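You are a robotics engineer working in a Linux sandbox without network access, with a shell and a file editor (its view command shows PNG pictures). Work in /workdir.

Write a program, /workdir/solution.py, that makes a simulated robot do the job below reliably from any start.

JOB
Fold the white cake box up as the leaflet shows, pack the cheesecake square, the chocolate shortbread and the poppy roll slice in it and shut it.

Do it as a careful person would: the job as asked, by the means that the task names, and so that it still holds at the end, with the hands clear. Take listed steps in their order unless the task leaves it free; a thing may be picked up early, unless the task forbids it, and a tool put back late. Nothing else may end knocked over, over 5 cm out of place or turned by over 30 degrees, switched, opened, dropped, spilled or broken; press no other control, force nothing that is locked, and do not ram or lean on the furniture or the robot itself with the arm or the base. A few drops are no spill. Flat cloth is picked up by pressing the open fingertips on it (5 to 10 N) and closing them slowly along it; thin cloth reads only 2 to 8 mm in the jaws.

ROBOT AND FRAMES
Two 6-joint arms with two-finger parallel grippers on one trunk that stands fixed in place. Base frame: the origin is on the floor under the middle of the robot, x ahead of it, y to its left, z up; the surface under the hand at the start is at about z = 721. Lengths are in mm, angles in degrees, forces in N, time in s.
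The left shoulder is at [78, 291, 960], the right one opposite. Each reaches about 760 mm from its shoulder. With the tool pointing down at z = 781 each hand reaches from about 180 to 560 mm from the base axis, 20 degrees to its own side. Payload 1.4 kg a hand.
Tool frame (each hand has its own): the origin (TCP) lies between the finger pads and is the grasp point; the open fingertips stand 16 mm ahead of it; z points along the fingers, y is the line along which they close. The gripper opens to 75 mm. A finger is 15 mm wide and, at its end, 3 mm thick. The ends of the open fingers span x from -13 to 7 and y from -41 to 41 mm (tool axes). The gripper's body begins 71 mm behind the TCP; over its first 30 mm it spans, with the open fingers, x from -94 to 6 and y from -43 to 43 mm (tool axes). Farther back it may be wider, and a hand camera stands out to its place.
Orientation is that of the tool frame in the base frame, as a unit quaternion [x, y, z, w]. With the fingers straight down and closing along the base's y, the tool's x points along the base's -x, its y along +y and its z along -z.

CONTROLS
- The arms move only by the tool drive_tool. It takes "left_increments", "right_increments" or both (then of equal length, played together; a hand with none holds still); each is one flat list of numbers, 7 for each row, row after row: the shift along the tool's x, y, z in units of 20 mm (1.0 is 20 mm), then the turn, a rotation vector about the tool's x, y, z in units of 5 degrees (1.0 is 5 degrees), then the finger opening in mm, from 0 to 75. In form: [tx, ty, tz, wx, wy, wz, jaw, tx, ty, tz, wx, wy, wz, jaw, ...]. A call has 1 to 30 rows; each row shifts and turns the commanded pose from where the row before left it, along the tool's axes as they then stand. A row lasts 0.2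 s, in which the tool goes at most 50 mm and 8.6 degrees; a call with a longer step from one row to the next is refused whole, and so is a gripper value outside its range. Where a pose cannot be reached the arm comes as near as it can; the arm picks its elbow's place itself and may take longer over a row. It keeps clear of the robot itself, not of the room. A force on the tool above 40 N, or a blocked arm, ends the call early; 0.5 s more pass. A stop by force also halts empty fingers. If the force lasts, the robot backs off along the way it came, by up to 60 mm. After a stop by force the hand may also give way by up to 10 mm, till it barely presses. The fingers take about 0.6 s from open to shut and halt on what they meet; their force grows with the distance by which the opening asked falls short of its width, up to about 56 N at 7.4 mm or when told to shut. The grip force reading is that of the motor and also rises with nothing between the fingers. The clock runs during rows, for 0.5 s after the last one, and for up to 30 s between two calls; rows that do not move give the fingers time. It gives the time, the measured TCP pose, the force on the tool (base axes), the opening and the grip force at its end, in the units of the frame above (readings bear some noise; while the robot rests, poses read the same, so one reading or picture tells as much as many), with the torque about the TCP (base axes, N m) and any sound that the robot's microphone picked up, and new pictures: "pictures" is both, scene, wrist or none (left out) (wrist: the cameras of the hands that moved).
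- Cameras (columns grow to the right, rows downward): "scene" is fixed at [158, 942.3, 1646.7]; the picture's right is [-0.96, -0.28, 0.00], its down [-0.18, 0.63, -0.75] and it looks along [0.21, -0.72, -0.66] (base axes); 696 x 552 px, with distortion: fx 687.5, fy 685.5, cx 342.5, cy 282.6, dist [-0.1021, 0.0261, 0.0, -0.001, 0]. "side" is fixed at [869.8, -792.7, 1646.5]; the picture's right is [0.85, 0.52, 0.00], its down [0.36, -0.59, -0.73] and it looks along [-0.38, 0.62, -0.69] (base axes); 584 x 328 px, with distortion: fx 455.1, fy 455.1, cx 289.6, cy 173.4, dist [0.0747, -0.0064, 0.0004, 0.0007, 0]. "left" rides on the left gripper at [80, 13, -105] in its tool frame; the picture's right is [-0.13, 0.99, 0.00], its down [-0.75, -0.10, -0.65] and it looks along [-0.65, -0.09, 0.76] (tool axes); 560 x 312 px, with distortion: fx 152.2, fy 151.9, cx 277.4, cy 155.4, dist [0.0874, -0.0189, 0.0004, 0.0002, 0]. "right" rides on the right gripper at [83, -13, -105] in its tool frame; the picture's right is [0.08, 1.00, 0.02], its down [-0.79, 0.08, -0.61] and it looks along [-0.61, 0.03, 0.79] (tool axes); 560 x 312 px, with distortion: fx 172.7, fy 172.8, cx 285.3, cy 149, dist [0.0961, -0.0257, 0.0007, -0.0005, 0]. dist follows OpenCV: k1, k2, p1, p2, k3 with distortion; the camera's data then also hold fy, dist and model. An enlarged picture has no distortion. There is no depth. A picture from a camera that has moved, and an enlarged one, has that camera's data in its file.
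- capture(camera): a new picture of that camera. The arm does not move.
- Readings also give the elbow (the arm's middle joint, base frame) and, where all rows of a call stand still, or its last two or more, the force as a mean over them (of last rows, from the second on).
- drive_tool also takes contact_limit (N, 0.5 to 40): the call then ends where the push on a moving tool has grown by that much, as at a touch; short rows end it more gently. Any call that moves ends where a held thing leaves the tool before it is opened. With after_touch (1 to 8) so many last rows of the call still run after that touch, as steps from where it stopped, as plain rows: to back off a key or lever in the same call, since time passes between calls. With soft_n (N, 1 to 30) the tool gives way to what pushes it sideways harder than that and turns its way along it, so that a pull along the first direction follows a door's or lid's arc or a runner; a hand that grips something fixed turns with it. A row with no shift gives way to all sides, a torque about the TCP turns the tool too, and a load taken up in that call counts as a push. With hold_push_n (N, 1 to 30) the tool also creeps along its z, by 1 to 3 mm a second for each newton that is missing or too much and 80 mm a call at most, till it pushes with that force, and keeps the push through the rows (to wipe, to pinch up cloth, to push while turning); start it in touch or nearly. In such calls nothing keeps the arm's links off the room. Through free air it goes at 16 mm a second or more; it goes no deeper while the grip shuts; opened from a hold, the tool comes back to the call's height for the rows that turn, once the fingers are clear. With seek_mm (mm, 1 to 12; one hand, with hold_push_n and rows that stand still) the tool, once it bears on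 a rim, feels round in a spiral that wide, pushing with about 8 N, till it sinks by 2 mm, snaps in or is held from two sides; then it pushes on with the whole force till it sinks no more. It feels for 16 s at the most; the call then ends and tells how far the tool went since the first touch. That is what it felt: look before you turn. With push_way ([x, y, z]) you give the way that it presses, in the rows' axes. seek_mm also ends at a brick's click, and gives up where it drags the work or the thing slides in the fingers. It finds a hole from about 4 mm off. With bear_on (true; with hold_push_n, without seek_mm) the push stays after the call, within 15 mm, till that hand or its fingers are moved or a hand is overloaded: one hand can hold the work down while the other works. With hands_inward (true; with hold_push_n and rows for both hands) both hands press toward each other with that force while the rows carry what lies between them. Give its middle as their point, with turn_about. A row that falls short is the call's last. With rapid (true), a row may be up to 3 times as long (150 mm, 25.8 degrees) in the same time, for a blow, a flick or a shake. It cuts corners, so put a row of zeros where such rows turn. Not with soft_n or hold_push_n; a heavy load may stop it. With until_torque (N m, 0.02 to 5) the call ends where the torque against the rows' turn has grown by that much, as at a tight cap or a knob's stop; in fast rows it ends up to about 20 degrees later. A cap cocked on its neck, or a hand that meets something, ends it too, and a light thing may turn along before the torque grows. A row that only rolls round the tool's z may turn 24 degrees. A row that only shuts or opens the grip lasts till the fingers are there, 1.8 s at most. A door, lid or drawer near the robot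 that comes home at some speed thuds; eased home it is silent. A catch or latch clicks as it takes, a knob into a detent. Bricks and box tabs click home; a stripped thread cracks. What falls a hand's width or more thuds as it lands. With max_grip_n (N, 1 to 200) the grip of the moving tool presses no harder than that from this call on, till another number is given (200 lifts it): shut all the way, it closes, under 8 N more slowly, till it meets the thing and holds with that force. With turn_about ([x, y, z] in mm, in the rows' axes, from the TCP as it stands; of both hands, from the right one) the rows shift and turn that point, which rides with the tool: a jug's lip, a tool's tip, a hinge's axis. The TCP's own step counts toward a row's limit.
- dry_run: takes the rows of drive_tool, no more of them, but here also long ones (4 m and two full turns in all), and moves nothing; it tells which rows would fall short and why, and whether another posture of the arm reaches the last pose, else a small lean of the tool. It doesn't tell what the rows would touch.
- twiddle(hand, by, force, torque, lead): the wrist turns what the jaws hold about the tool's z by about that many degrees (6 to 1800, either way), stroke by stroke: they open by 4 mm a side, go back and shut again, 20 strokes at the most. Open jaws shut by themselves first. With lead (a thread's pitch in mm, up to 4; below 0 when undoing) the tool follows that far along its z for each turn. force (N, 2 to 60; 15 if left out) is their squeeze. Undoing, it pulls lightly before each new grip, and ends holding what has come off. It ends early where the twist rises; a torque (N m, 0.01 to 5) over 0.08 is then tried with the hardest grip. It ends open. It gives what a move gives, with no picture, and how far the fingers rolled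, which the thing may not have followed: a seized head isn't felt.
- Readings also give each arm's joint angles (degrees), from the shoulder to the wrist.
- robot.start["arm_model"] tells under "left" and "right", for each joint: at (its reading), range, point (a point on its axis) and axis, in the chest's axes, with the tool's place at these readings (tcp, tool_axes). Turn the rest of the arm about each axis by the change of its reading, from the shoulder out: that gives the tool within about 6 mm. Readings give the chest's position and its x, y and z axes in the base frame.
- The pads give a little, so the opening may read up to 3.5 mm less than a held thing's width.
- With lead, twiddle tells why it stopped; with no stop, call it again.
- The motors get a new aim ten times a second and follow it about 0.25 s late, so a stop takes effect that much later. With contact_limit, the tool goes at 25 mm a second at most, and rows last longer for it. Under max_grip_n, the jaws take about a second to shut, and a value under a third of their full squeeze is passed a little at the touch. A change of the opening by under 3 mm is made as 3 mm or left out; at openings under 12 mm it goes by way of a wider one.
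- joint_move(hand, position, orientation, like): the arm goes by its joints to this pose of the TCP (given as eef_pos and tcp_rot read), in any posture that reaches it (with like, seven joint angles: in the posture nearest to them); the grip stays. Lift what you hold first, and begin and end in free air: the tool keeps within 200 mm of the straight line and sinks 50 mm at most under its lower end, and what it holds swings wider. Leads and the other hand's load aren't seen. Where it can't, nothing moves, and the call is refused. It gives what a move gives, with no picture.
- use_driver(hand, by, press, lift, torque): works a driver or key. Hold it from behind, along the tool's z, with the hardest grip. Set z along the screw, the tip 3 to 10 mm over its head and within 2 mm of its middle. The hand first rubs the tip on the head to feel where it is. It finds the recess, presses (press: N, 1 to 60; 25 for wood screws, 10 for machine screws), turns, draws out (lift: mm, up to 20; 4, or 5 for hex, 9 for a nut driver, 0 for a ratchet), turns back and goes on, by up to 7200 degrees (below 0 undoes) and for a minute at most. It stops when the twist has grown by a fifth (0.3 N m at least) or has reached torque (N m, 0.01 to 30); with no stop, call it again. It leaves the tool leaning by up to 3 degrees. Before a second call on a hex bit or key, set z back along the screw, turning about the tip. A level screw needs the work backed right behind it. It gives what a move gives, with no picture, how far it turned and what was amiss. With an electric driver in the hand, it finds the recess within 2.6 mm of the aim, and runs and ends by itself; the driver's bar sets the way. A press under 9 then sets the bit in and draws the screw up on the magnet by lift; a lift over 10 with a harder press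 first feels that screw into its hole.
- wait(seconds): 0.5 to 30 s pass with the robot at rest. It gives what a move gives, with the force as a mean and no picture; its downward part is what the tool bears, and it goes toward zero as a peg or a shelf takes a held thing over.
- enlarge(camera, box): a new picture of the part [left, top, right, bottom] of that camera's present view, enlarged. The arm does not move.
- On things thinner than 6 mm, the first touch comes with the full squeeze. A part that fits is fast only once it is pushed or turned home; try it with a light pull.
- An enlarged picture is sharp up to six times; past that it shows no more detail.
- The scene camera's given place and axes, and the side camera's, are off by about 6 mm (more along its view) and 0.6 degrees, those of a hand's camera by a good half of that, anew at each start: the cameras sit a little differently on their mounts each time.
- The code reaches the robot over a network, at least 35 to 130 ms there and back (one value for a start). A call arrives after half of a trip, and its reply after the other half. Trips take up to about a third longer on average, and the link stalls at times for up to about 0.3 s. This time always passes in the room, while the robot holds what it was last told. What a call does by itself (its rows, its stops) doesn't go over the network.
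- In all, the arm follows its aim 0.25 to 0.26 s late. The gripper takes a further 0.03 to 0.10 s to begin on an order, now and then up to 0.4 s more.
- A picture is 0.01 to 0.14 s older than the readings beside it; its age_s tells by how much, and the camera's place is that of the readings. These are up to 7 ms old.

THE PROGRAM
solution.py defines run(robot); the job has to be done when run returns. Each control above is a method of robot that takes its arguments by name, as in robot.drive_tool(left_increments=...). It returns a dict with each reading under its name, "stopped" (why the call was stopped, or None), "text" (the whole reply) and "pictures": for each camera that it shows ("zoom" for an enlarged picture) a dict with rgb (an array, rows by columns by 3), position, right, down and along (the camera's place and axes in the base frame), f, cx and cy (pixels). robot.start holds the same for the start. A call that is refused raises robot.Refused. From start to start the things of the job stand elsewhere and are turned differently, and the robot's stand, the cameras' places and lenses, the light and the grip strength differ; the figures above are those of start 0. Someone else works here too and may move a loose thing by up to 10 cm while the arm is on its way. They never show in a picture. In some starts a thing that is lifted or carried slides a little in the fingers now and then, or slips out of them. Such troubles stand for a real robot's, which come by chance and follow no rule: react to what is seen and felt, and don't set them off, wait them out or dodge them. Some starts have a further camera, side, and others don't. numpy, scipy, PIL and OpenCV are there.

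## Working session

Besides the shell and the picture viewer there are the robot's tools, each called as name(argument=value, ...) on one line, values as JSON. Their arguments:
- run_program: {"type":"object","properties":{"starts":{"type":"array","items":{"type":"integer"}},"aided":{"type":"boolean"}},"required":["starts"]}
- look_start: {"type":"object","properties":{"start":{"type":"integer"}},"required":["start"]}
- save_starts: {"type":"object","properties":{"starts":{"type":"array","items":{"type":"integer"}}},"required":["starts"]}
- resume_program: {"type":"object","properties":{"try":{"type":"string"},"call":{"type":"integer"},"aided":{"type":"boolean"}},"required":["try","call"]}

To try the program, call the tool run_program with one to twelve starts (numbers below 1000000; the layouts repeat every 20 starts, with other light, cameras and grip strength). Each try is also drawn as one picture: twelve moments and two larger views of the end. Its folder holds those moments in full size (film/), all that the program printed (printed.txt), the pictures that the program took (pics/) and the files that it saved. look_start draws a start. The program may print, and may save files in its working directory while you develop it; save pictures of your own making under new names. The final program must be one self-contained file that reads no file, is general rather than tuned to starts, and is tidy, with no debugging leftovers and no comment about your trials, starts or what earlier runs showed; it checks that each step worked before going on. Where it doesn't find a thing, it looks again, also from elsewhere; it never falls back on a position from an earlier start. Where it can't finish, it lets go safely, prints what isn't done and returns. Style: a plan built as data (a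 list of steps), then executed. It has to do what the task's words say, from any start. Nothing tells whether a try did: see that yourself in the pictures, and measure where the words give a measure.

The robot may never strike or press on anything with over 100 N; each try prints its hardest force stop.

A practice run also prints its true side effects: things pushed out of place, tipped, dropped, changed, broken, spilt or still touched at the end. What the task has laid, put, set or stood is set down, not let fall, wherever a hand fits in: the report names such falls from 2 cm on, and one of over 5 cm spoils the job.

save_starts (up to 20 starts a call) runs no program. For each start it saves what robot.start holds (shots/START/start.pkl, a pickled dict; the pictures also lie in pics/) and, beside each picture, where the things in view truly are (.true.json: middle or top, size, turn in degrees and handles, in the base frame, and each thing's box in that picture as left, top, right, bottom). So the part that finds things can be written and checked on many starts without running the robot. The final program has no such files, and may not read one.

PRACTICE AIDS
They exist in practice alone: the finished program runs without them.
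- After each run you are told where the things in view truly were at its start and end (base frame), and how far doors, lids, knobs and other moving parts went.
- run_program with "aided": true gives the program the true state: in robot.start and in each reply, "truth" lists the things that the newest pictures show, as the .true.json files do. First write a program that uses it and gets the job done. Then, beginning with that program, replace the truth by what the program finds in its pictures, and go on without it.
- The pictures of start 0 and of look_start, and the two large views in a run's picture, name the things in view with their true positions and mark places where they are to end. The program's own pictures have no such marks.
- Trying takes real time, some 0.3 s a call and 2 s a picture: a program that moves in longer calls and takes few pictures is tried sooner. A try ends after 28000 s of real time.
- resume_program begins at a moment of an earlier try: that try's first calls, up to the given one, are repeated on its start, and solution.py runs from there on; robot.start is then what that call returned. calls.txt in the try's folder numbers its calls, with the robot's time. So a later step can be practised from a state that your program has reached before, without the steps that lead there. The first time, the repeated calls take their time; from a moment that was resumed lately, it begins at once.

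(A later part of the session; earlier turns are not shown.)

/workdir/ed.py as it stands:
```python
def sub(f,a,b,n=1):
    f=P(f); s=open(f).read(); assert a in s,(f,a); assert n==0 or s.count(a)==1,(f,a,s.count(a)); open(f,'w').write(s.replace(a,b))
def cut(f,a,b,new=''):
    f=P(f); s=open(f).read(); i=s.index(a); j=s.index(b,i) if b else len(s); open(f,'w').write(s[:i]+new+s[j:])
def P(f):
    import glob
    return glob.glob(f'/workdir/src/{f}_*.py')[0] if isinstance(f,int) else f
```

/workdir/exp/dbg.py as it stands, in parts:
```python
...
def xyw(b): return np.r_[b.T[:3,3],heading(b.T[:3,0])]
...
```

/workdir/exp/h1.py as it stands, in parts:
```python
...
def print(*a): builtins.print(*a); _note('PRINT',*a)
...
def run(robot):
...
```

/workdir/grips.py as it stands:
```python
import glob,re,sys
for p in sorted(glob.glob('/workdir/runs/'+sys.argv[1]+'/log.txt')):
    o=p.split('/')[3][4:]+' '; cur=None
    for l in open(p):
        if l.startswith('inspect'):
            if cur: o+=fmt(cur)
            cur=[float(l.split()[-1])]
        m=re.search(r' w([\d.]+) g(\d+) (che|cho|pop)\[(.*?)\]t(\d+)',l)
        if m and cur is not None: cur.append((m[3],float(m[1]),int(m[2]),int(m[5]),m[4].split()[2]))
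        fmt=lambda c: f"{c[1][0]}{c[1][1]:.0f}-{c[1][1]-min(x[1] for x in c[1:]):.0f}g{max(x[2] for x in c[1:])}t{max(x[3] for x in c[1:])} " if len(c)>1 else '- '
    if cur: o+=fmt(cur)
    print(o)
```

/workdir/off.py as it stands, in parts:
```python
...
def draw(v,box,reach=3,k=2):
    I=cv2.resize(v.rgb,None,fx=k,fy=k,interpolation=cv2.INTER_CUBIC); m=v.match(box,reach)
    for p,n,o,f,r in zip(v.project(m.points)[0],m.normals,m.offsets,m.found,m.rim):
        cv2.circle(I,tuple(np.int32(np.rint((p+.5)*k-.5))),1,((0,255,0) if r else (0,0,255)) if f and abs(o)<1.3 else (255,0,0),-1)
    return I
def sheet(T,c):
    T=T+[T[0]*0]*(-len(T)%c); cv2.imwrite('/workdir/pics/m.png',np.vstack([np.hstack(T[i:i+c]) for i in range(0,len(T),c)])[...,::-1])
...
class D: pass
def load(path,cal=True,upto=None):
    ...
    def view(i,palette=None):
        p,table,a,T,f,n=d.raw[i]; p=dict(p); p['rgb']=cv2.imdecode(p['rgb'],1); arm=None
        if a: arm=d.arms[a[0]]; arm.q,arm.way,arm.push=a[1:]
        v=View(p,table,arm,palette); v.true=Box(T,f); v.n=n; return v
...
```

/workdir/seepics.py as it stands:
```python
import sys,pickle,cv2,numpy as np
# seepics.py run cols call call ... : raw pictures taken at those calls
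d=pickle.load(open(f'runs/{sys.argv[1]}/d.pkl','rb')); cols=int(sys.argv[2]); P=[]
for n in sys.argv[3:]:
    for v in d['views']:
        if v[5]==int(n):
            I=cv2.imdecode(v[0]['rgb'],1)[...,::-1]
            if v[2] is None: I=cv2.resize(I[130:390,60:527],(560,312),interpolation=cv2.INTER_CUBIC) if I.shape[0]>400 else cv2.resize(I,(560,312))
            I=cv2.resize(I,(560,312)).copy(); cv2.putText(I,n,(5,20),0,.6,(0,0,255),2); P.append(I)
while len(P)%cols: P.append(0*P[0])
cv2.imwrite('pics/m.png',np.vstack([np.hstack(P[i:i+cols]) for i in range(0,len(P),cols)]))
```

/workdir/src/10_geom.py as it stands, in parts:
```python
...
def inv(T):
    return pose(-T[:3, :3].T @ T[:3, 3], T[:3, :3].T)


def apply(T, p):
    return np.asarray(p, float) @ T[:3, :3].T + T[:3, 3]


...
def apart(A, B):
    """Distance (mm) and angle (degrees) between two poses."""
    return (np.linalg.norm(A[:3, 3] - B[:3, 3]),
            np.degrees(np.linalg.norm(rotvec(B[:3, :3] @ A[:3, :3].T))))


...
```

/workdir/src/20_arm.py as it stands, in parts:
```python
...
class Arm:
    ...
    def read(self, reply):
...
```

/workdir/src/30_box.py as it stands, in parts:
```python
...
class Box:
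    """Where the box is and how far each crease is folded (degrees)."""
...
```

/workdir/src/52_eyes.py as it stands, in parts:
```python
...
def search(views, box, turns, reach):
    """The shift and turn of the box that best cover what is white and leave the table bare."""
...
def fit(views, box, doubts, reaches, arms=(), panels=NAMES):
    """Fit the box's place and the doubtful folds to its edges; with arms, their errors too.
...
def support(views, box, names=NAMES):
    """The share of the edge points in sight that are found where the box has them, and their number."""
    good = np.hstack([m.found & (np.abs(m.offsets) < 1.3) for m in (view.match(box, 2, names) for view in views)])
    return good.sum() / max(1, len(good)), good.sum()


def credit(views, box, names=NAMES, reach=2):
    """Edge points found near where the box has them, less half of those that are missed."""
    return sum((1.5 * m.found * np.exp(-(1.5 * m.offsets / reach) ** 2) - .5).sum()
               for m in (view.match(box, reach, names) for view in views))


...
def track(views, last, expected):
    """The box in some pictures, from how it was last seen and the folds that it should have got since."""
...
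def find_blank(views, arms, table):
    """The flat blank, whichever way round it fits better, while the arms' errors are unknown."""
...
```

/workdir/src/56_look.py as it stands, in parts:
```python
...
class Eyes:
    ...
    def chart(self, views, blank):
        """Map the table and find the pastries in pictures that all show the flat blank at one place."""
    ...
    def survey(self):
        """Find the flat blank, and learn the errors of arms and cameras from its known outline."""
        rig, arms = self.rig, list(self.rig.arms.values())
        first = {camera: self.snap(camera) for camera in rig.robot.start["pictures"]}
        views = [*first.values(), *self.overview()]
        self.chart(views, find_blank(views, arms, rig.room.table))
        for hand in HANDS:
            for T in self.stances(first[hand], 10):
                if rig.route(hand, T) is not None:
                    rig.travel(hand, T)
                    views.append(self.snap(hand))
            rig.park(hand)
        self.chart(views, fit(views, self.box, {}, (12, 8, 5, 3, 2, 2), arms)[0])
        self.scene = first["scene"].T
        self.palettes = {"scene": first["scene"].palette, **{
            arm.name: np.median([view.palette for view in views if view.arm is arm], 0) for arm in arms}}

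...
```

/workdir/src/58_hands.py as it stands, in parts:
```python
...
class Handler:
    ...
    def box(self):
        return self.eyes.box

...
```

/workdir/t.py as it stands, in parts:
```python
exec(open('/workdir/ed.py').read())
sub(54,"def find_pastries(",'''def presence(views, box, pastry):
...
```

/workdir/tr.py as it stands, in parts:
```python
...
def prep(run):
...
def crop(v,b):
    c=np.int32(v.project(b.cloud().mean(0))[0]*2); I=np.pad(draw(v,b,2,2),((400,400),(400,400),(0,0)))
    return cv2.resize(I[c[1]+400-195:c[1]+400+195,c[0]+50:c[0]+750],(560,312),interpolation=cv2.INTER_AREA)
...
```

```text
truly, at the end (base frame, mm): white cake box middle [346.0, 150.0, 728.0], turned -177.0 degrees; cheesecake square middle [385.0, 112.0, 741.0], turned -89.0 degrees; chocolate shortbread middle [317.0, 108.0, 738.0], turned -94.0 degrees; poppy roll slice middle [343.0, 180.0, 740.0], turned -33.0 degrees; white cake box wall top middle [342.0, 237.0, 780.0], turned to 89.5 degrees (shut 90.0, open 0.0); white cake box right front ear middle [286.0, 234.0, 754.0], turned to 89.6 degrees (shut 90.0, open 0.0); white cake box lid flap middle [342.0, 231.0, 761.0], turned to 88.4 degrees (shut 90.0, open 0.0); white cake box front wall middle [342.0, 239.0, 754.0], turned to 89.5 degrees (shut 90.0, open 0.0); white cake box inner wall middle [342.0, 234.0, 754.0], turned to 89.7 degrees (shut 90.0, open 0.0); fork middle [282.0, -539.0, 774.0], turned 7.0 degrees; white cake box right lid wing middle [267.0, 144.0, 761.0], turned to 98.5 degrees (shut 90.0, open 0.0); white cake box right side middle [261.0, 146.0, 754.0], turned to 90.5 degrees (shut 90.0, open 0.0); white cake box lid middle [347.0, 144.0, 781.0], turned to 91.3 degrees (shut 90.0,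 open 0.0); white cake box left lid wing middle [427.0, 152.0, 761.0], turned to 96.2 degrees (shut 90.0, open 0.0); white cake box left side middle [432.0, 154.0, 754.0], turned to 91.4 degrees (shut 90.0, open 0.0); white cake box right back ear middle [293.0, 60.0, 753.0], turned to 89.5 degrees (shut 90.0, open 0.0)
truly, parts that move: white cake box back wall turns from 90 (shut) to 0 (open) degrees: -0 at the start, -19.5 to 90.5 on the way, 87.7 at the end; white cake box lid turns from 90 (shut) to 0 (open) degrees: 0 at the start, -3 to 91.3 on the way, 91.3 at the end; white cake box left back ear turns from 90 (shut) to 0 (open) degrees: 0 at the start, -24.3 to 158.7 on the way, 89.6 at the end; white cake box left lid wing turns from 90 (shut) to 0 (open) degrees: 0 at the start, 0 to 165.1 on the way, 96.2 at the end; white cake box wall top turns from 90 (shut) to 0 (open) degrees: -0 at the start, -0 to 101.1 on the way, 89.5 at the end; white cake box front wall turns from 90 (shut) to 0 (open) degrees: -0 at the start, -0 to 90.4 on the way, 89.5 at the end; white cake box right lid wing turns from 90 (shut) to 0 (open) degrees: 0 at the start, 0 to 168.6 on the way, 98.5 at the end; white cake box inner wall turns from 90 (shut) to 0 (open) degrees: -0 at the start, -0 to 106.7 on the way, 89.7 at the end
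The box is folded, packed and shut.

start 179: the program ran to its end; ended at 1341 s after 847 calls; force stops 0; side effects: none; picture: runs/069_start179/film.png
truly, at the start (base frame, mm): white cake box middle [411.0, 54.0, 728.0], turned -178.0 degrees; cheesecake square middle [595.0, 161.0, 739.0], turned -83.0 degrees; white cake box inside top [411.0, 52.0, 729.0], turned -178.0 degrees; chocolate shortbread middle [609.0, -47.0, 739.0], turned -102.0 degrees; poppy roll slice middle [600.0, -125.0, 740.0], turned -172.0 degrees; white cake box right back ear middle [302.0, -65.0, 728.0], turned to 0.0 degrees (shut 90.0, open 0.0); white cake box right lid wing middle [314.0, -181.0, 728.0], turned to 0.0 degrees (shut 90.0, open 0.0); white cake box back wall middle [414.0, -62.0, 728.0], turned to -0.0 degrees (shut 90.0, open 0.0); white cake box lid middle [418.0, -174.0, 728.0], turned to 0.0 degrees (shut 90.0, open 0.0); white cake box right side middle [299.0, 50.0, 728.0], turned to 0.0 degrees (shut 90.0, open 0.0); white cake box right front ear middle [295.0, 167.0, 728.0], turned to -0.0 degrees (shut 90.0, open 0.0); white cake box lid flap middle [421.0, -282.0, 728.0], turned to 0.0 degrees (shut 90.0, open 0.0); white cake box left back ear middle [526.0, -58.0, 728.0], turned to 0.0 degrees (shut 90.0, open 0.0); white cake box left lid wing middle [521.0, -175.0, 728.0], turned to 0.0 degrees (shut 90.0, open 0.0); white cake box front wall middle [407.0, 169.0, 728.0], turned to -0.0 degrees (shut 90.0, open 0.0); white cake box wall top middle [406.0, 198.0, 728.0], turned to -0.0 degrees (shut 90.0, open 0.0)
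truly, at the end (base frame, mm): white cake box middle [365.0, 151.0, 728.0], turned -180.0 degrees; cheesecake square middle [399.0, 116.0, 740.0], turned -90.0 degrees; white cake box inside top [365.0, 150.0, 729.0], turned -180.0 degrees; chocolate shortbread middle [328.0, 114.0, 739.0], turned -89.0 degrees; poppy roll slice middle [362.0, 179.0, 740.0], turned -98.0 degrees; white cake box right front ear middle [309.0, 238.0, 753.0], turned to 89.6 degrees (shut 90.0, open 0.0); white cake box wall top middle [365.0, 239.0, 780.0], turned to 87.6 degrees (shut 90.0, open 0.0); white cake box front wall middle [365.0, 241.0, 754.0], turned to 89.5 degrees (shut 90.0, open 0.0); white cake box lid flap middle [365.0, 232.0, 757.0], turned to 87.3 degrees (shut 90.0, open 0.0); white cake box inner wall middle [365.0, 236.0, 755.0], turned to 91.6 degrees (shut 90.0, open 0.0); white cake box right lid wing middle [285.0, 149.0, 759.0], turned to 97.2 degrees (shut 90.0, open 0.0); white cake box right side middle [280.0, 151.0, 754.0], turned to 90.8 degrees (shut 90.0, open 0.0); white cake box left front ear middle [422.0, 239.0, 754.0], turned to 89.6 degrees (shut 90.0, open 0.0); white cake box lid middle [365.0, 145.0, 780.0], turned to 92.6 degrees (shut 90.0, open 0.0); fork middle [296.0, -575.0, 773.0], turned 0.0 degrees; white cake box left lid wing middle [445.0, 149.0, 759.0], turned to 96.8 degrees (shut 90.0, open 0.0)
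truly, parts that move: white cake box right back ear turns from 90 (shut) to 0 (open) degrees: 0 at the start, -12.5 to 158.4 on the way, 89.5 at the end; white cake box right lid wing turns from 90 (shut) to 0 (open) degrees: 0 at the start, 0 to 166 on the way, 97.2 at the end; white cake box back wall turns from 90 (shut) to 0 (open) degrees: -0 at the start, -5.9 to 90.5 on the way, 87.7 at the end; white cake box lid turns from 90 (shut) to 0 (open) degrees: 0 at the start, -3 to 92.6 on the way, 92.6 at the end; white cake box right side turns from 90 (shut) to 0 (open) degrees: 0 at the start, 0 to 143.8 on the way, 90.8 at the end; white cake box right front ear turns from 90 (shut) to 0 (open) degrees: -0 at the start, -12.5 to 159.7 on the way, 89.6 at the end; white cake box lid flap turns from 90 (shut) to 0 (open) degrees: 0 at the start, 0 to 121.4 on the way, 87.3 at the end; white cake box left back ear turns from 90 (shut) to 0 (open) degrees: 0 at the start, -17.3 to 160 on the way, 89.5 at the end
The box is folded, packed and shut.
```

```bash
cd /workdir; ./lg 069_start175 300 | cut -c1-520; python3 grips.py '069*'; grep -n "held thing left" -B4 -A6 runs/069_start166/log.txt | tail -13 | cut -c1-150
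```

```text
069_start175 #301 |[-2.3 -0.6 -0.2]sN+5 feF-6 feN-9 #315 box[410,157,715]y-12t1 sN=86 feN=93 fw=0 |feF-7
#315 roll front wall over ears [(L (180 -30)) (R (near side -15 0.8 1))] share 42.5 279 #320 |feF-6 #343 sN=92 feF=90 feN=90 fw=90 wt=89 iw=90 bw=0 |[ -5.8 -28.8 0.1]
#343 turn far back ear in #348 |[ -3.7 -19.6 -0.1] move 6.6 [372. 129. -0.] #357 box[364,152,714]y0t0 sN=91 wN=1 |[ -0.4 -23.7 -0.9] [(L (14 174 1 4)) (R ((0 -290) 240 -45))] PRINT Trouble on trying to turn far back ear in: box has moved
#368 turn far back ear in merit 11.7 [(L (14 165 1 4)) (R ((-45 -290) 240 -45))] #387 box[357,152,715]y1t0 sF=90 beF=94 bw=-1 |
#387 turn near back ear in [(L (14 0 1 4)) (R ((0 -290) 260 -45))] #406 box[353,152,715]y2t0 beN=93 lid=1 |
#406 raise back wall and lid merit 11.3 [(R (180 -15)) (L (front wall -15 0 1))] #411 bw=0 | share 37.6 175 PRINT Trouble on trying to raise back wall and lid: box is not to be made out gone [poppy roll slice] #428 box[355,163,714]y2t0 bw=90 lid=8 fl=2 |[-1.2 -3.5 -0.1]bw-28 lid+26
#428 raise back wall and lid merit 11.3 [(R (180 -30)) (L (front wall -15 -0.55 1))] share 20.1 69 PRINT Trouble on trying to raise back wall and lid: box is not to be made out #438 box[354,257,714]y1t0 beF=93 bw=27 fl=1 |[ -0.9 -22.9 -0.4]bw+7 lid+7
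#438 raise back wall and lid merit 10 [(R (180 -30)) (L (front wall 0 0 1))] #443 |[ 3. -32.8 -0.2]bw+7 lid+7 gone [cheesecake square] #454 box[353,256,714]y1t0 wt=95 iw=84 lid=-2 |[ 2.1 -36.3 -0.6]wt-4 iw+5 bw+4 lid-4 PRINT Trouble on trying to raise back wall and lid: lid has not come up gone [cheesecake square] #460 |[ 3.1 -29.9 -0.4]wt-4 iw+5 lid-4
#460 raise back wall and lid #465 |[ 2.2 -27. -0.3]wt-4 iw+5 lid-5 move 8 [362. 133. -3.] #474 box[356,162,714]y-4t0 |[ -1.3 -25.9 0.3]wt-4 iw+5 lid-5 merit 11.3 [(R (180 0)) (L (front wall -42 0 1))] #479 |[ -0.6 -23.9 0.2]wt-4 iw+5 lid-5 gone [poppy roll slice] #490 box[368,176,714]y-4t0 |[ -1.5 -31. -0.3]wt-4 iw+5 lid-4 PRINT Trouble on trying to raise back wall and lid: lid has not come up #496 |[ -1.9 -27. -0.4]wt-4 iw+5 lid-4
#496 raise back wall and lid merit 10 [(R (180 -15)) (L (front wall -15 0.55 1))] #501 |[ -2.3 -23.1 -0.4]wt-4 iw+5 lid-4 #512 box[369,188,714]y-6t0 wt=96 iw=83 bw=26 lid=-3 |[ -3.9 -33.7 -0.1]wt-6 iw+7 PRINT Trouble on trying to raise back wall and lid: lid has not come up #518 |[ -3.2 -27.1 0. ]wt-6 iw+7 lid-4 PRINT Stopped since 5 tries to raise back wall and lid have failed. Not done: raise back wall and lid; prise far wing table; stand far wing up; crease far wing square; prise near wing table; stand nea
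END 520 box[369,188,714]y-6t0 sF=90 sN=91 feF=90 feN=90 beF=93 beN=93 fw=90 wt=96 iw=83 bw=26 lid=-3 wN=1 fl=1 t907
start161 che49-4g5t5 cho50-3g4t3 pop51-4g4t2 
start163 che48-3g3t2 cho48-0g3t1 pop52-6g11t1 pop51-4g4t1 
start165 che49-0g3t2 cho44-0g4t31 pop53-2g11t8 
start166 che43-0g3t1 cho46-0g2t0 
start167 - che48-4g5t0 cho49-0g3t0 - cho48-3g3t1 - pop49-3g11t1 
start169 che47-5g9t7 cho48-0g3t37 pop52-3g13t1 
start171 che51-6g9t13 cho40-0g6t11 pop47-4g6t2 
start172 che47-1g6t1 cho50-2g8t1 pop49-4g4t3 
start175 
start176 - che47-4g5t7 cho49-3g5t12 pop47-0g5t1 
start178 che49-3g3t1 cho46-3g4t12 pop50-0g3t2 
start179 che48-0g4t2 cho46-3g3t8 pop49-1g8t1 
517-    #648 l[159 51 33] e[1 1 -1] w74.9  
518-    #649 l[158 50 34] e[1 -0 -0] w74.9  
519-    #650 l[158 50 6] e[0 -0 0] w74.9  
520-    #651 l[157 50 4] e[-1 0 -2] w46.4 g2 cho[8 -4 -2]t0  
521:    #652 l[75 17 89] e[109 52 -5] w38.0  {'stopped': 'stopped in row 12 (left hand): the held thing left the tool; the commanded pose is now the m
522-    #655 l[171 46 20] e[14 -5 14] w38.0  
523:PRINT Trouble on trying to pack the chocolate shortbread: stopped in row 12 (left hand): the held thing left the tool; the commanded pose is now t
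524-    #656 l[171 46 20] e[14 -5 14] w38.0  
525-    #657 l[146 52 79] e[-3 -2 -4] w38.0  
526-    #658 r[-107 -482 190] e[0 0 0] w44.8  
527-gone ['chocolate shortbread']
528-#661 pack the chocolate shortbread cpu55
529-gone ['chocolate shortbread']
```

```bash
cd /workdir && python3 - <<'E'
import glob,re
for p in sorted(glob.glob('runs/059*/log.txt')+glob.glob('runs/06[0-9]*/log.txt')):
    L=open(p).read().split('\n'); inpack=False
    for i,l in enumerate(L):
        if l.startswith('#'): inpack='pack the' in l or 'pastries off' in l
        if inpack and l.startswith('    #') and 'held thing' in l:
            f=next((x for x in L[i:i+14] if x.startswith(('found','inspect'))),'')
            print(p.split('/')[1],re.search(r'[lr]\[.*?\]',L[i-1])[0] if re.search(r'[lr]\[.*?\]',L[i-1]) else '',re.search(r'[lr]\[.*?\]',l)[0],re.search(r'row \d+',l)[0],f[:50])
E
cat tr.py | cut -c1-200
```

```text
059_start72 r[200 -262 5] r[199 -262 55] row 6 inspect 95.8 [-5.   0.5  0. ] 0.0 49.1
059_start74 r[62 -463 4] r[63 -438 92] row 11 inspect 100.0 [-1.5 -1.4  0. ] 3.9 49.9
059_start74 l[1 28 93] l[-3 28 43] row 7 found poppy roll slice [351.3 175.9 718.6]
063_start103 r[141 -254 0] r[143 -253 81] row 8 inspect 91.7 [-3.9 -0.7  0. ] -0.7 51.6
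063_start115 l[140 -119 1] l[137 -117 56] row 6 inspect 97.9 [-5.5  3.3  0. ] -0.3 51.5
064_start131 r[182 -147 7] r[181 -148 63] row 6 inspect 84.8 [-3.4  1.2  0. ] 0.0 46.6
064_start134 r[63 -493 6] r[65 -493 56] row 5 inspect 95.1 [0.8 2.1 0. ] -1.9 49.3
064_start134 r[38 -35 94] r[38 -35 92] row 1 found cheesecake square [380.6 142.2 719.3]
065_start134 r[64 -495 6] r[62 -455 95] row 11 inspect 97.7 [-5.5 22.1  0. ] -4.6 49.1
067_start144 r[231 -379 6] r[229 -379 56] row 4 inspect 95.8 [-7.  -1.3  0. ] -0.6 46.6
067_start153 l[209 -173 6] l[207 -172 86] row 7 inspect 87.2 [-2.6  1.5  0. ] -0.2 45.4
069_start163 r[194 -184 3] r[187 -182 83] row 8 inspect 95.8 [-1.5  1.   0. ] 0.0 54.7
069_start166 l[157 50 4] l[75 17 89] row 12 
069_start167 l[163 -41 6] l[103 -35 87] row 10 inspect 57.4 [-19.1   5.9   0. ] -1.2 48.0
from off import *
AB=dict(zip(NAMES,'base fw wt iw bw lid fl sF feF beF wF sN feN beN wN'.split()))
def prep(run):
    d=load(glob.glob(f'runs/{run}')[0],True,0); n0=d.looks[0][0][0]; S=[d.view(i) for i in range(n0)]
    cam=lambda v:v.arm.name if v.arm else v.rgb.shape
    d.pal={c:np.median([v.palette for v in S if cam(v)==c],0) for c in map(cam,S)}
    fit(S,Box(*d.looks[0][1:3]),{},(18,12,8,5,3,2),list(d.arms.values())); d.sc={cam(v):v.T for v in S if not v.arm}
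    for h in HANDS: d.arms[h].errors=d.errors[h]
    def views(ids):
        V=[]
        for i in ids:
            a=d.raw[i][2]; c=a[0] if a else S[0].rgb.shape; v=d.view(i,d.pal[c]); V.append(v)
            if not a: v.T=v.given=d.sc[c]
        t=V[-1].true
        return V,t.moved(d.G@pose(t.T[:3,3]*[1,1,0],t.T[:3,:3]))
    d.get=views; d.S=S
    return d
SHOW=[]; PICS=[]
def crop(v,b):
    c=np.int32(v.project(b.cloud().mean(0))[0]*2); I=np.pad(draw(v,b,2,2),((400,400),(400,400),(0,0)))
    return cv2.resize(I[c[1]+400-195:c[1]+400+195,c[0]+50:c[0]+750],(560,312),interpolation=cv2.INTER_AREA)
def one(run):
    d=prep(run); folds=FLAT.folds; o=run+': '; E=[]; Sh=[]; t0=time.process_time()
    for ids,T,f,ex,n in d.looks:
        V,t=d.get(ids); ex=dict(ex or {})
        for k in list(ex):
            if 'side' in k and ex[k]>80: ex={**dict.fromkeys(family(k),-9),**ex}
        if f['inner wall']>80: folds={**folds,**LATCHED}
        b=track(V,Box(T,folds),ex); folds=b.folds
        if n in SHOW: PICS.extend([draw(v,b,2,1) for v in V[:2]]+[crop(V[2],b)])
        e=(xyw(b)-xyw(t))[[0,1,3]]; E.append(e); s=support(V,b); Sh.append(s[0])
        w=(str(e) if (abs(e)>[2.5,2.5,1.5]).any() else '')+''.join('%s%+d'%(AB[k],b.folds[k]-t.folds[k]) for k in NAMES if abs(b.folds[k]-t.folds[k])>(4 if k in (ex or {}) else 7))
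        if w or s[0]<.55: o+='#%d(%.2f)%s '%(n,s[0],w)
    return o[:700]+f' | mean {np.mean(E,0)} sd {np.std(E,0)} share {np.percentile(Sh,[0,10,50])*100} cpu {(time.process_time()-t0)/len(E):.1f}'
if __name__=='__main__':
    from multiprocessing import Pool
    cv2.setNumThreads(1)
    for s in Pool(2).imap(one,[p[5:] for a in sys.argv[1:] for p in sorted(glob.glob(f'runs/{a}'))]): print(s,flush=True)
```

```bash
cd /workdir && ./lg 069_start175 0 300 | grep -o '#[0-9]* [^#]*|\[[^]]*\]\|share [0-9.]*' | sed 's/box.*|//' | tr '\n' ' ' | cut -c1-900; cat > t9.py <<'E'
from tr import *
d=prep('069_start175'); print({k:np.round(v,2).tolist() for k,v in d.pal.items()}); P=[]
b0=Box(*d.looks[0][1:3]); print([round(support([v],b0)[0]*100) for v in d.S]); print(apart(d.S[0].T,d.S[0].given))
for ids,T,f,ex,n in d.looks:
    if n in (343,438):
        V,t=d.get(ids); b=track(V,Box(T,f),ex or {}); print(n,xyw(b)-xyw(t),[(round(support([v],s)[0]*100),support([v],s)[1]) for s in (b,t) for v in V],credit(V,b),credit(V,t),credit(V,fit(V,t,{},(3,2))[0]))
        P+=[draw(v,t,2,1) for v in V[:2]]+[crop(V[2],t)]
sheet(P,3)
E
python3 t9.py; sed -n '1,/^def amended/p' src/52_eyes.py
```

```text
#64 |[ 1.4 -29.2 -0.1] #70 |[ 1.1 -28.3 -0.1] #74 |[ 1.2 -28.9 -0.1] #88 [ 0.2 -27.5 -1. ] #92 |[ 0.6 -27.9 -0.9] #106 [ -0.5 -27.3 -0.5] #111 |[ 1. -27.7 -0.4] #121 [ 1.8 -26.7 0. ] #125 |[ 1.9 -26.7 0.1] #134 sF=89 feF=-9 feN=1 beF=-9 fw=0 |[ 0.4 -26.1 -0.1] #138 |[ -0.3 -25.8 -0.1] #152 [ -0.3 -26.5 0.2] #157 |[ -1.3 -28.7 0.3] #173 [ -1.2 -27.4 -0.3] #177 |[ -1.9 -26.2 -0.3] #191 [ -1.1 -26.4 -0.4] #195 |[ -1.3 -27.5 -0.4] #205 [ -1.4 -23.9 -0. ] #209 |[ -1.5 -26.7 -0. ] #218 [ -1.8 -25. -0.7] #224 |[ 0.6 -17.9 -0.6] #238 [ 2.4 -17. -0.4] #243 |[ 1.3 -17.4 -0.5] #257 [ -1.6 -22.1 -0.7] #262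 |[ 0.1 -23.5 -0.8] #276 [ -1.8 -23.9 0. ] #281 sN=90 |[ -2. -28.2 0.2] 
{(552, 696, 3): [5.320000171661377, 0.10999999940395355, 0.27000001072883606], 'right': [5.349999904632568, -0.03999999910593033, 0.12999999523162842], 'left': [5.570000171661377, -0.11999999731779099, 0.03999999910593033], (328, 584, 3): [5.360000133514404, -0.009999999776482582, 0.20000000298023224]}
[80, 93, 94, 88, 97, 80, 95, 92, 67, 92, 96, 63, 89, 91, 26, 65, 92, 96, 91, 92, 88, 97, 93, 97, 95, 96, 95, 94]
(np.float64(14.807032519370635), np.float64(1.3329240068740704))
343 [-0.3  1.1  0.  -0.2] [(76, np.int64(155)), (73, np.int64(133)), (89, np.int64(319)), (64, np.int64(129)), (55, np.int64(115)), (81, np.int64(290))] 435.3009005470682 281.4606207383073 435.5112192910125
438 [-1.8 -4.9 -0.  -0.8] [(43, np.int64(65)), (15, np.int64(11)), (65, np.int64(217)), (65, np.int64(100)), (20, np.int64(16)), (34, np.int64(110))] 102.09014400268136 1.546488037702435 135.21388123189755


# ---------------------------------------------------------------- finding the box

def search(views, box, turns, reach):
    """The shift and turn of the box that best cover what is white and leave the table bare."""
    half = int(380 / CELL)
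    cloud, centre = box.cloud(), box.T[:3, 3]
    layer = np.rint((cloud[:, 2] - centre[2]) / 17)
    maps = {}
    for k in np.unique(layer[layer < 5]):
        table, white, _ = sum(view.kinds(GROUND + (centre[2] + 17 * k) * Z) * 1. for view in views)
        maps[k] = np.float32((white / 2 - table) / np.maximum(1, table + white))
    found = []
    for angle in turns:
        spots, score = np.rint((cloud - centre) @ rot(Z, angle).T / CELL).astype(int)[:, :2] + half, 0
        for k, evidence in maps.items():
            shape = np.zeros((2 * half + 1,) * 2, np.float32)
            shape[tuple(spots[layer == k].T)] = 1
            shape = cv2.morphologyEx(shape, cv2.MORPH_CLOSE, np.ones((5, 5)))
            if k == 0:
                shape = 2 * shape - cv2.erode(shape, disc(6)) - cv2.dilate(shape, disc(5))
            score = score + cv2.filter2D(evidence, -1, shape, borderType=cv2.BORDER_CONSTANT)
        score = np.where(around(centre) < reach, score, -np.inf)
        found.append((score.max(), angle, GROUND.reshape(-1, 3)[score.argmax()]))
    _, angle, spot = max(found, key=lambda f: f[0])
    return box.moved(pose(spot + centre[2] * Z, rot(Z, angle) @ box.T[:3, :3]))


def looseness(view, box, surveying):
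    """By how many millimetres and degrees a camera may be off; a hand is trusted most near the box."""
    if surveying:
        return np.repeat([.6, .1] if view.arm else [15, 1.5], 3)
    distance = np.linalg.norm(box.cloud() - view.T[:3, 3], axis=1).min() if view.arm else 0
    return np.repeat([.7, .12], 3) * np.clip((distance / 170) ** 2, 1, 5)


def fit(views, box, doubts, reaches, arms=(), panels=NAMES):
    """Fit the box's place and the doubtful folds to its edges; with arms, their errors too.

    Gives the box and how sure it is: the standard errors of x, y, z, turn and those folds."""
    names, n = list(doubts), len(Arm.PRIOR)
    own = 5 + len(names)
    first = own + n * len(arms)
    spread = np.r_[30, 30, 10 if arms else .01, 8, list(doubts.values()), .5, np.tile(Arm.SPREAD, len(arms)),
                   np.ravel([looseness(view, box, bool(arms)) for view in views])]
    x = np.zeros(len(spread))
    x[own:first] = np.ravel([arm.errors - Arm.PRIOR for arm in arms])
    sways = [view.sway() if view.arm in arms else None for view in views]

    def adopt():
        for i, arm in enumerate(arms):
            arm.errors = Arm.PRIOR + x[own + n * i:][:n]
        for view, jitter in zip(views, x[first:].reshape(-1, 6)):
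            T = view.place(view.arm.errors) if view.arm else view.given
            view.T = twist(jitter, T[:3, 3]) @ T
        return Box(pose(box.T[:3, 3] + x[:3], rot(Z, x[3]) @ box.T[:3, :3]), {
            **box.folds, **{name: box.folds[name] + dx for name, dx in zip(names, x[4:])}})

    def turning(point, axis):
        return np.radians(np.r_[np.cross(point, axis), axis])

    for reach in reaches:
        shape, rows, misses = adopt(), [], []
        hinges = [turning(shape.at(name, *PANELS[name].hinge), shape.frame(name)[:3, :3] @ PANELS[name].axis)
                  for name in names]
        moves = np.array([*np.eye(6)[:3], turning(shape.T[:3, 3], Z), *hinges]).T
        for k, view in enumerate(views):
            found = view.match(shape, reach, panels)
            panel, points, normals, rim, offsets, _ = (column[found.found] for column in found)
            pull = view.leverage(points, normals)
            pull = np.c_[pull, np.cross(points, pull)]
            J = np.zeros((len(pull), len(x)))
            J[:, :own - 1], J[:, own - 1] = pull @ moves, rim
            for i, name in enumerate(names):
                J[:, 4 + i] *= np.isin(panel, [NAMES.index(member) for member in family(name)])
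            if view.arm in arms:
                J[:, own + n * arms.index(view.arm):][:, :n] = -pull @ sways[k]
            J[:, first + 6 * k:][:, :6] = -pull @ np.array(
                [*np.eye(6)[:3], *(turning(view.T[:3, 3], axis) for axis in np.eye(3))]).T
            rows.append(J)
            misses.append(offsets - x[own - 1] * rim)
        J, miss, step, scale = np.vstack(rows), np.hstack(misses), np.zeros(len(x)), max(.8, reach / 3.5)
        for _ in range(4):
            weight = (scale + (miss - J @ step) ** 2 / scale) ** -2
            H = J.T @ (J * weight[:, None]) + np.diag(spread ** -2)
            step = np.linalg.solve(H, J.T @ (weight * miss) - x / spread ** 2)
        x += step
    return adopt(), np.sqrt(np.diag(np.linalg.inv(H)))[:own - 1]


def support(views, box, names=NAMES):
    """The share of the edge points in sight that are found where the box has them, and their number."""
    good = np.hstack([m.found & (np.abs(m.offsets) < 1.3) for m in (view.match(box, 2, names) for view in views)])
    return good.sum() / max(1, len(good)), good.sum()


def credit(views, box, names=NAMES, reach=2):
    """Edge points found near where the box has them, less half of those that are missed."""
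    return sum((1.5 * m.found * np.exp(-(1.5 * m.offsets / reach) ** 2) - .5).sum()
               for m in (view.match(box, reach, names) for view in views))


def amended(views, box):
```

View /workdir/pics/m.png

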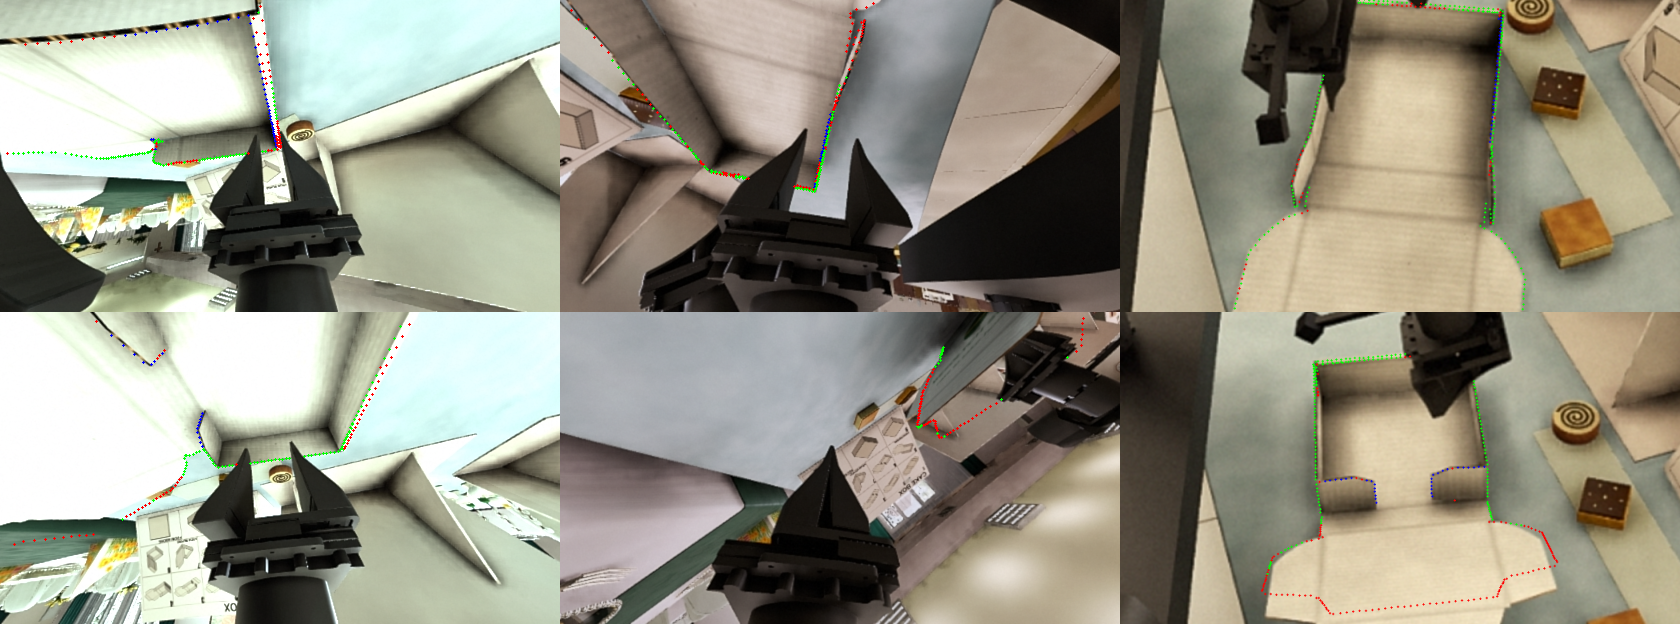

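```bash
cd /workdir && cat > t10.py <<'E'
from off import *
import os
def one(run):
  try:
    d=load('runs/'+run,False,0); n0=d.looks[0][0][0] if getattr(d,'looks',None) else len(d.raw); arms=list(d.arms.values())
    k=4+sum(r[5]<=4 for r in d.raw[:4] if r[5]<=4); S=[d.view(i) for i in range(k)]
    fixed=[v for v in S if not v.arm]; G0=[v.given for v in fixed]
    b=find_blank(S,arms,721.); T1=[v.T for v in fixed]; o=[[round(support([v],b)[0]*100) for v in fixed]]
    S+=[d.view(i) for i in range(k,n0)]; E=[a.errors for a in arms]
    sh=[]
    for v in fixed:
        s=b.T@inv(search([v],b,[0],60).T); v.given=s@v.T; sh.append(round(float(np.linalg.norm(s[:3,3]))))
    b2=fit(S,b,{},(12,8,5,3,2,2),arms)[0]; o.append([round(support([v],b2)[0]*100) for v in fixed])
    off=[round(float(np.linalg.norm(apply(v.T@inv(g),b.T[:3,3])-b.T[:3,3]))) for v,g in zip(fixed,G0)]
    return f"{run[9:]}:{o[0][0]}>{o[1][0]} s{sh[0]} d{off[0]}"+(f" side{o[0][1]}>{o[1][1]} s{sh[1]}" if len(fixed)>1 and (o[1][1]<75 or sh[1]>9) else '')
  except Exception as e: return run+repr(e)[:60]
from multiprocessing import Pool
cv2.setNumThreads(1)
R=[r for r in sorted(os.listdir('runs')) if r[:3] in('049','057','059','060','063','064','067','069')][::-1]
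for s in Pool(2).imap(one,R): print(s,end=' | ',flush=True)
E
OMP_NUM_THREADS=1 OPENBLAS_NUM_THREADS=1 timeout 570 python3 t10.py
```

```text
179:99>99 s3 d16 | 178:80>81 s3 d13 | 176:99>98 s2 d13 | 175:80>80 s2 d31 | 172:73>73 s2 d18 | 171:100>100 s1 d10 | 169:92>92 s1 d13 | 167:79>79 s1 d16 | 166:98>98 s2 d19 side70>70 s2 | 165:64>64 s2 d10 side60>60 s2 | 163:98>98 s1 d12 | 161:100>100 s0 d23 | 157:100>100 s3 d6 | 154:95>94 s3 d8 | 153:96>97 s1 d14 side63>63 s1 | 150:86>86 s3 d17 | 149:89>89 s3 d23 | 148:76>76 s1 d24 side65>65 s1 | 145:64>64 s1 d17 side67>68 s1 | 144:90>90 s1 d15 | 142:98>98 s2 d9 | 140:100>100 s2 d9 | 136:97>96 s3 d13 | 134:92>92 s0 d16 | 132:81>81 s2 d16 | 131:100>100 s3 d19 side62>61 s2 | 125:63>64 s0 d6 side63>63 s0 | 124:92>92 s1 d16 | 122:95>95 s0 d15 | 119:100>100 s1 d10 | 118:81>81 s2 d9 side68>68 s2 | 117:97>97 s3 d3 | 115:98>98 s1 d19 | 107:100>100 s2 d8 | 106:98>99 s2 d10 side67>67 s4 | 104:92>92 s2 d12 | 103:93>92 s1 d9 | 101:100>100 s2 d21 | 93:89>89 s3 d5 | 90:100>100 s2 d19 | 89:89>89 s2 d17 | 88:85>84 s1 d18 | 82:97>97 s1 d26 | 80:95>95 s2 d17 | 85:63>63 s3 d19 side60>59 s4 | 76:96>96 s2 d25 | 74:73>72 s3 d16 | 72:63>63 s1 d4 | 71:92>92 s1 d13 | 69:90>89 s1 d18 | 58:85>85 s1 d9 | 56:97>97 s2 d24 | 54:77>77 s2 d10 | 49:93>93 s2 d17 side69>69 s2 | 45:59>59 s4 d8 side56>56 s4 | 42:96>96 s2 d24 | 31:96>96 s2 d21 | 30:96>96 s2 d20 | 29:91>91 s2 d9 side74>73 s2 | 28:77>77 s3 d15 side74>74 s2 | 27:97>97 s2 d23 | 26:100>100 s2 d19 | 25:67>68 s2 d10 side62>62 s2 | 24:94>94 s1 d19 | 23:100>100 s2 d5 | 22:97>97 s1 d16 | 21:100>100 s1 d27 | 20:100>100 s1 d16 | 
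```

```bash
cd /workdir && python3 - <<'E'
exec(open('/workdir/ed.py').read())
sub(56,'''        self.chart(views, fit(views, self.box, {}, (12, 8, 5, 3, 2, 2), arms)[0])
''','''        for view in (view for view in views if not view.arm):
            view.given = self.box.T @ inv(search([view], self.box, [0], 60).T) @ view.T
        self.chart(views, fit(views, self.box, {}, (12, 8, 5, 3, 2, 2), arms)[0])
''')
E
python3 seepics.py 069_start166 3 659 660 661 667 669 672
```

```text
(no output)
```

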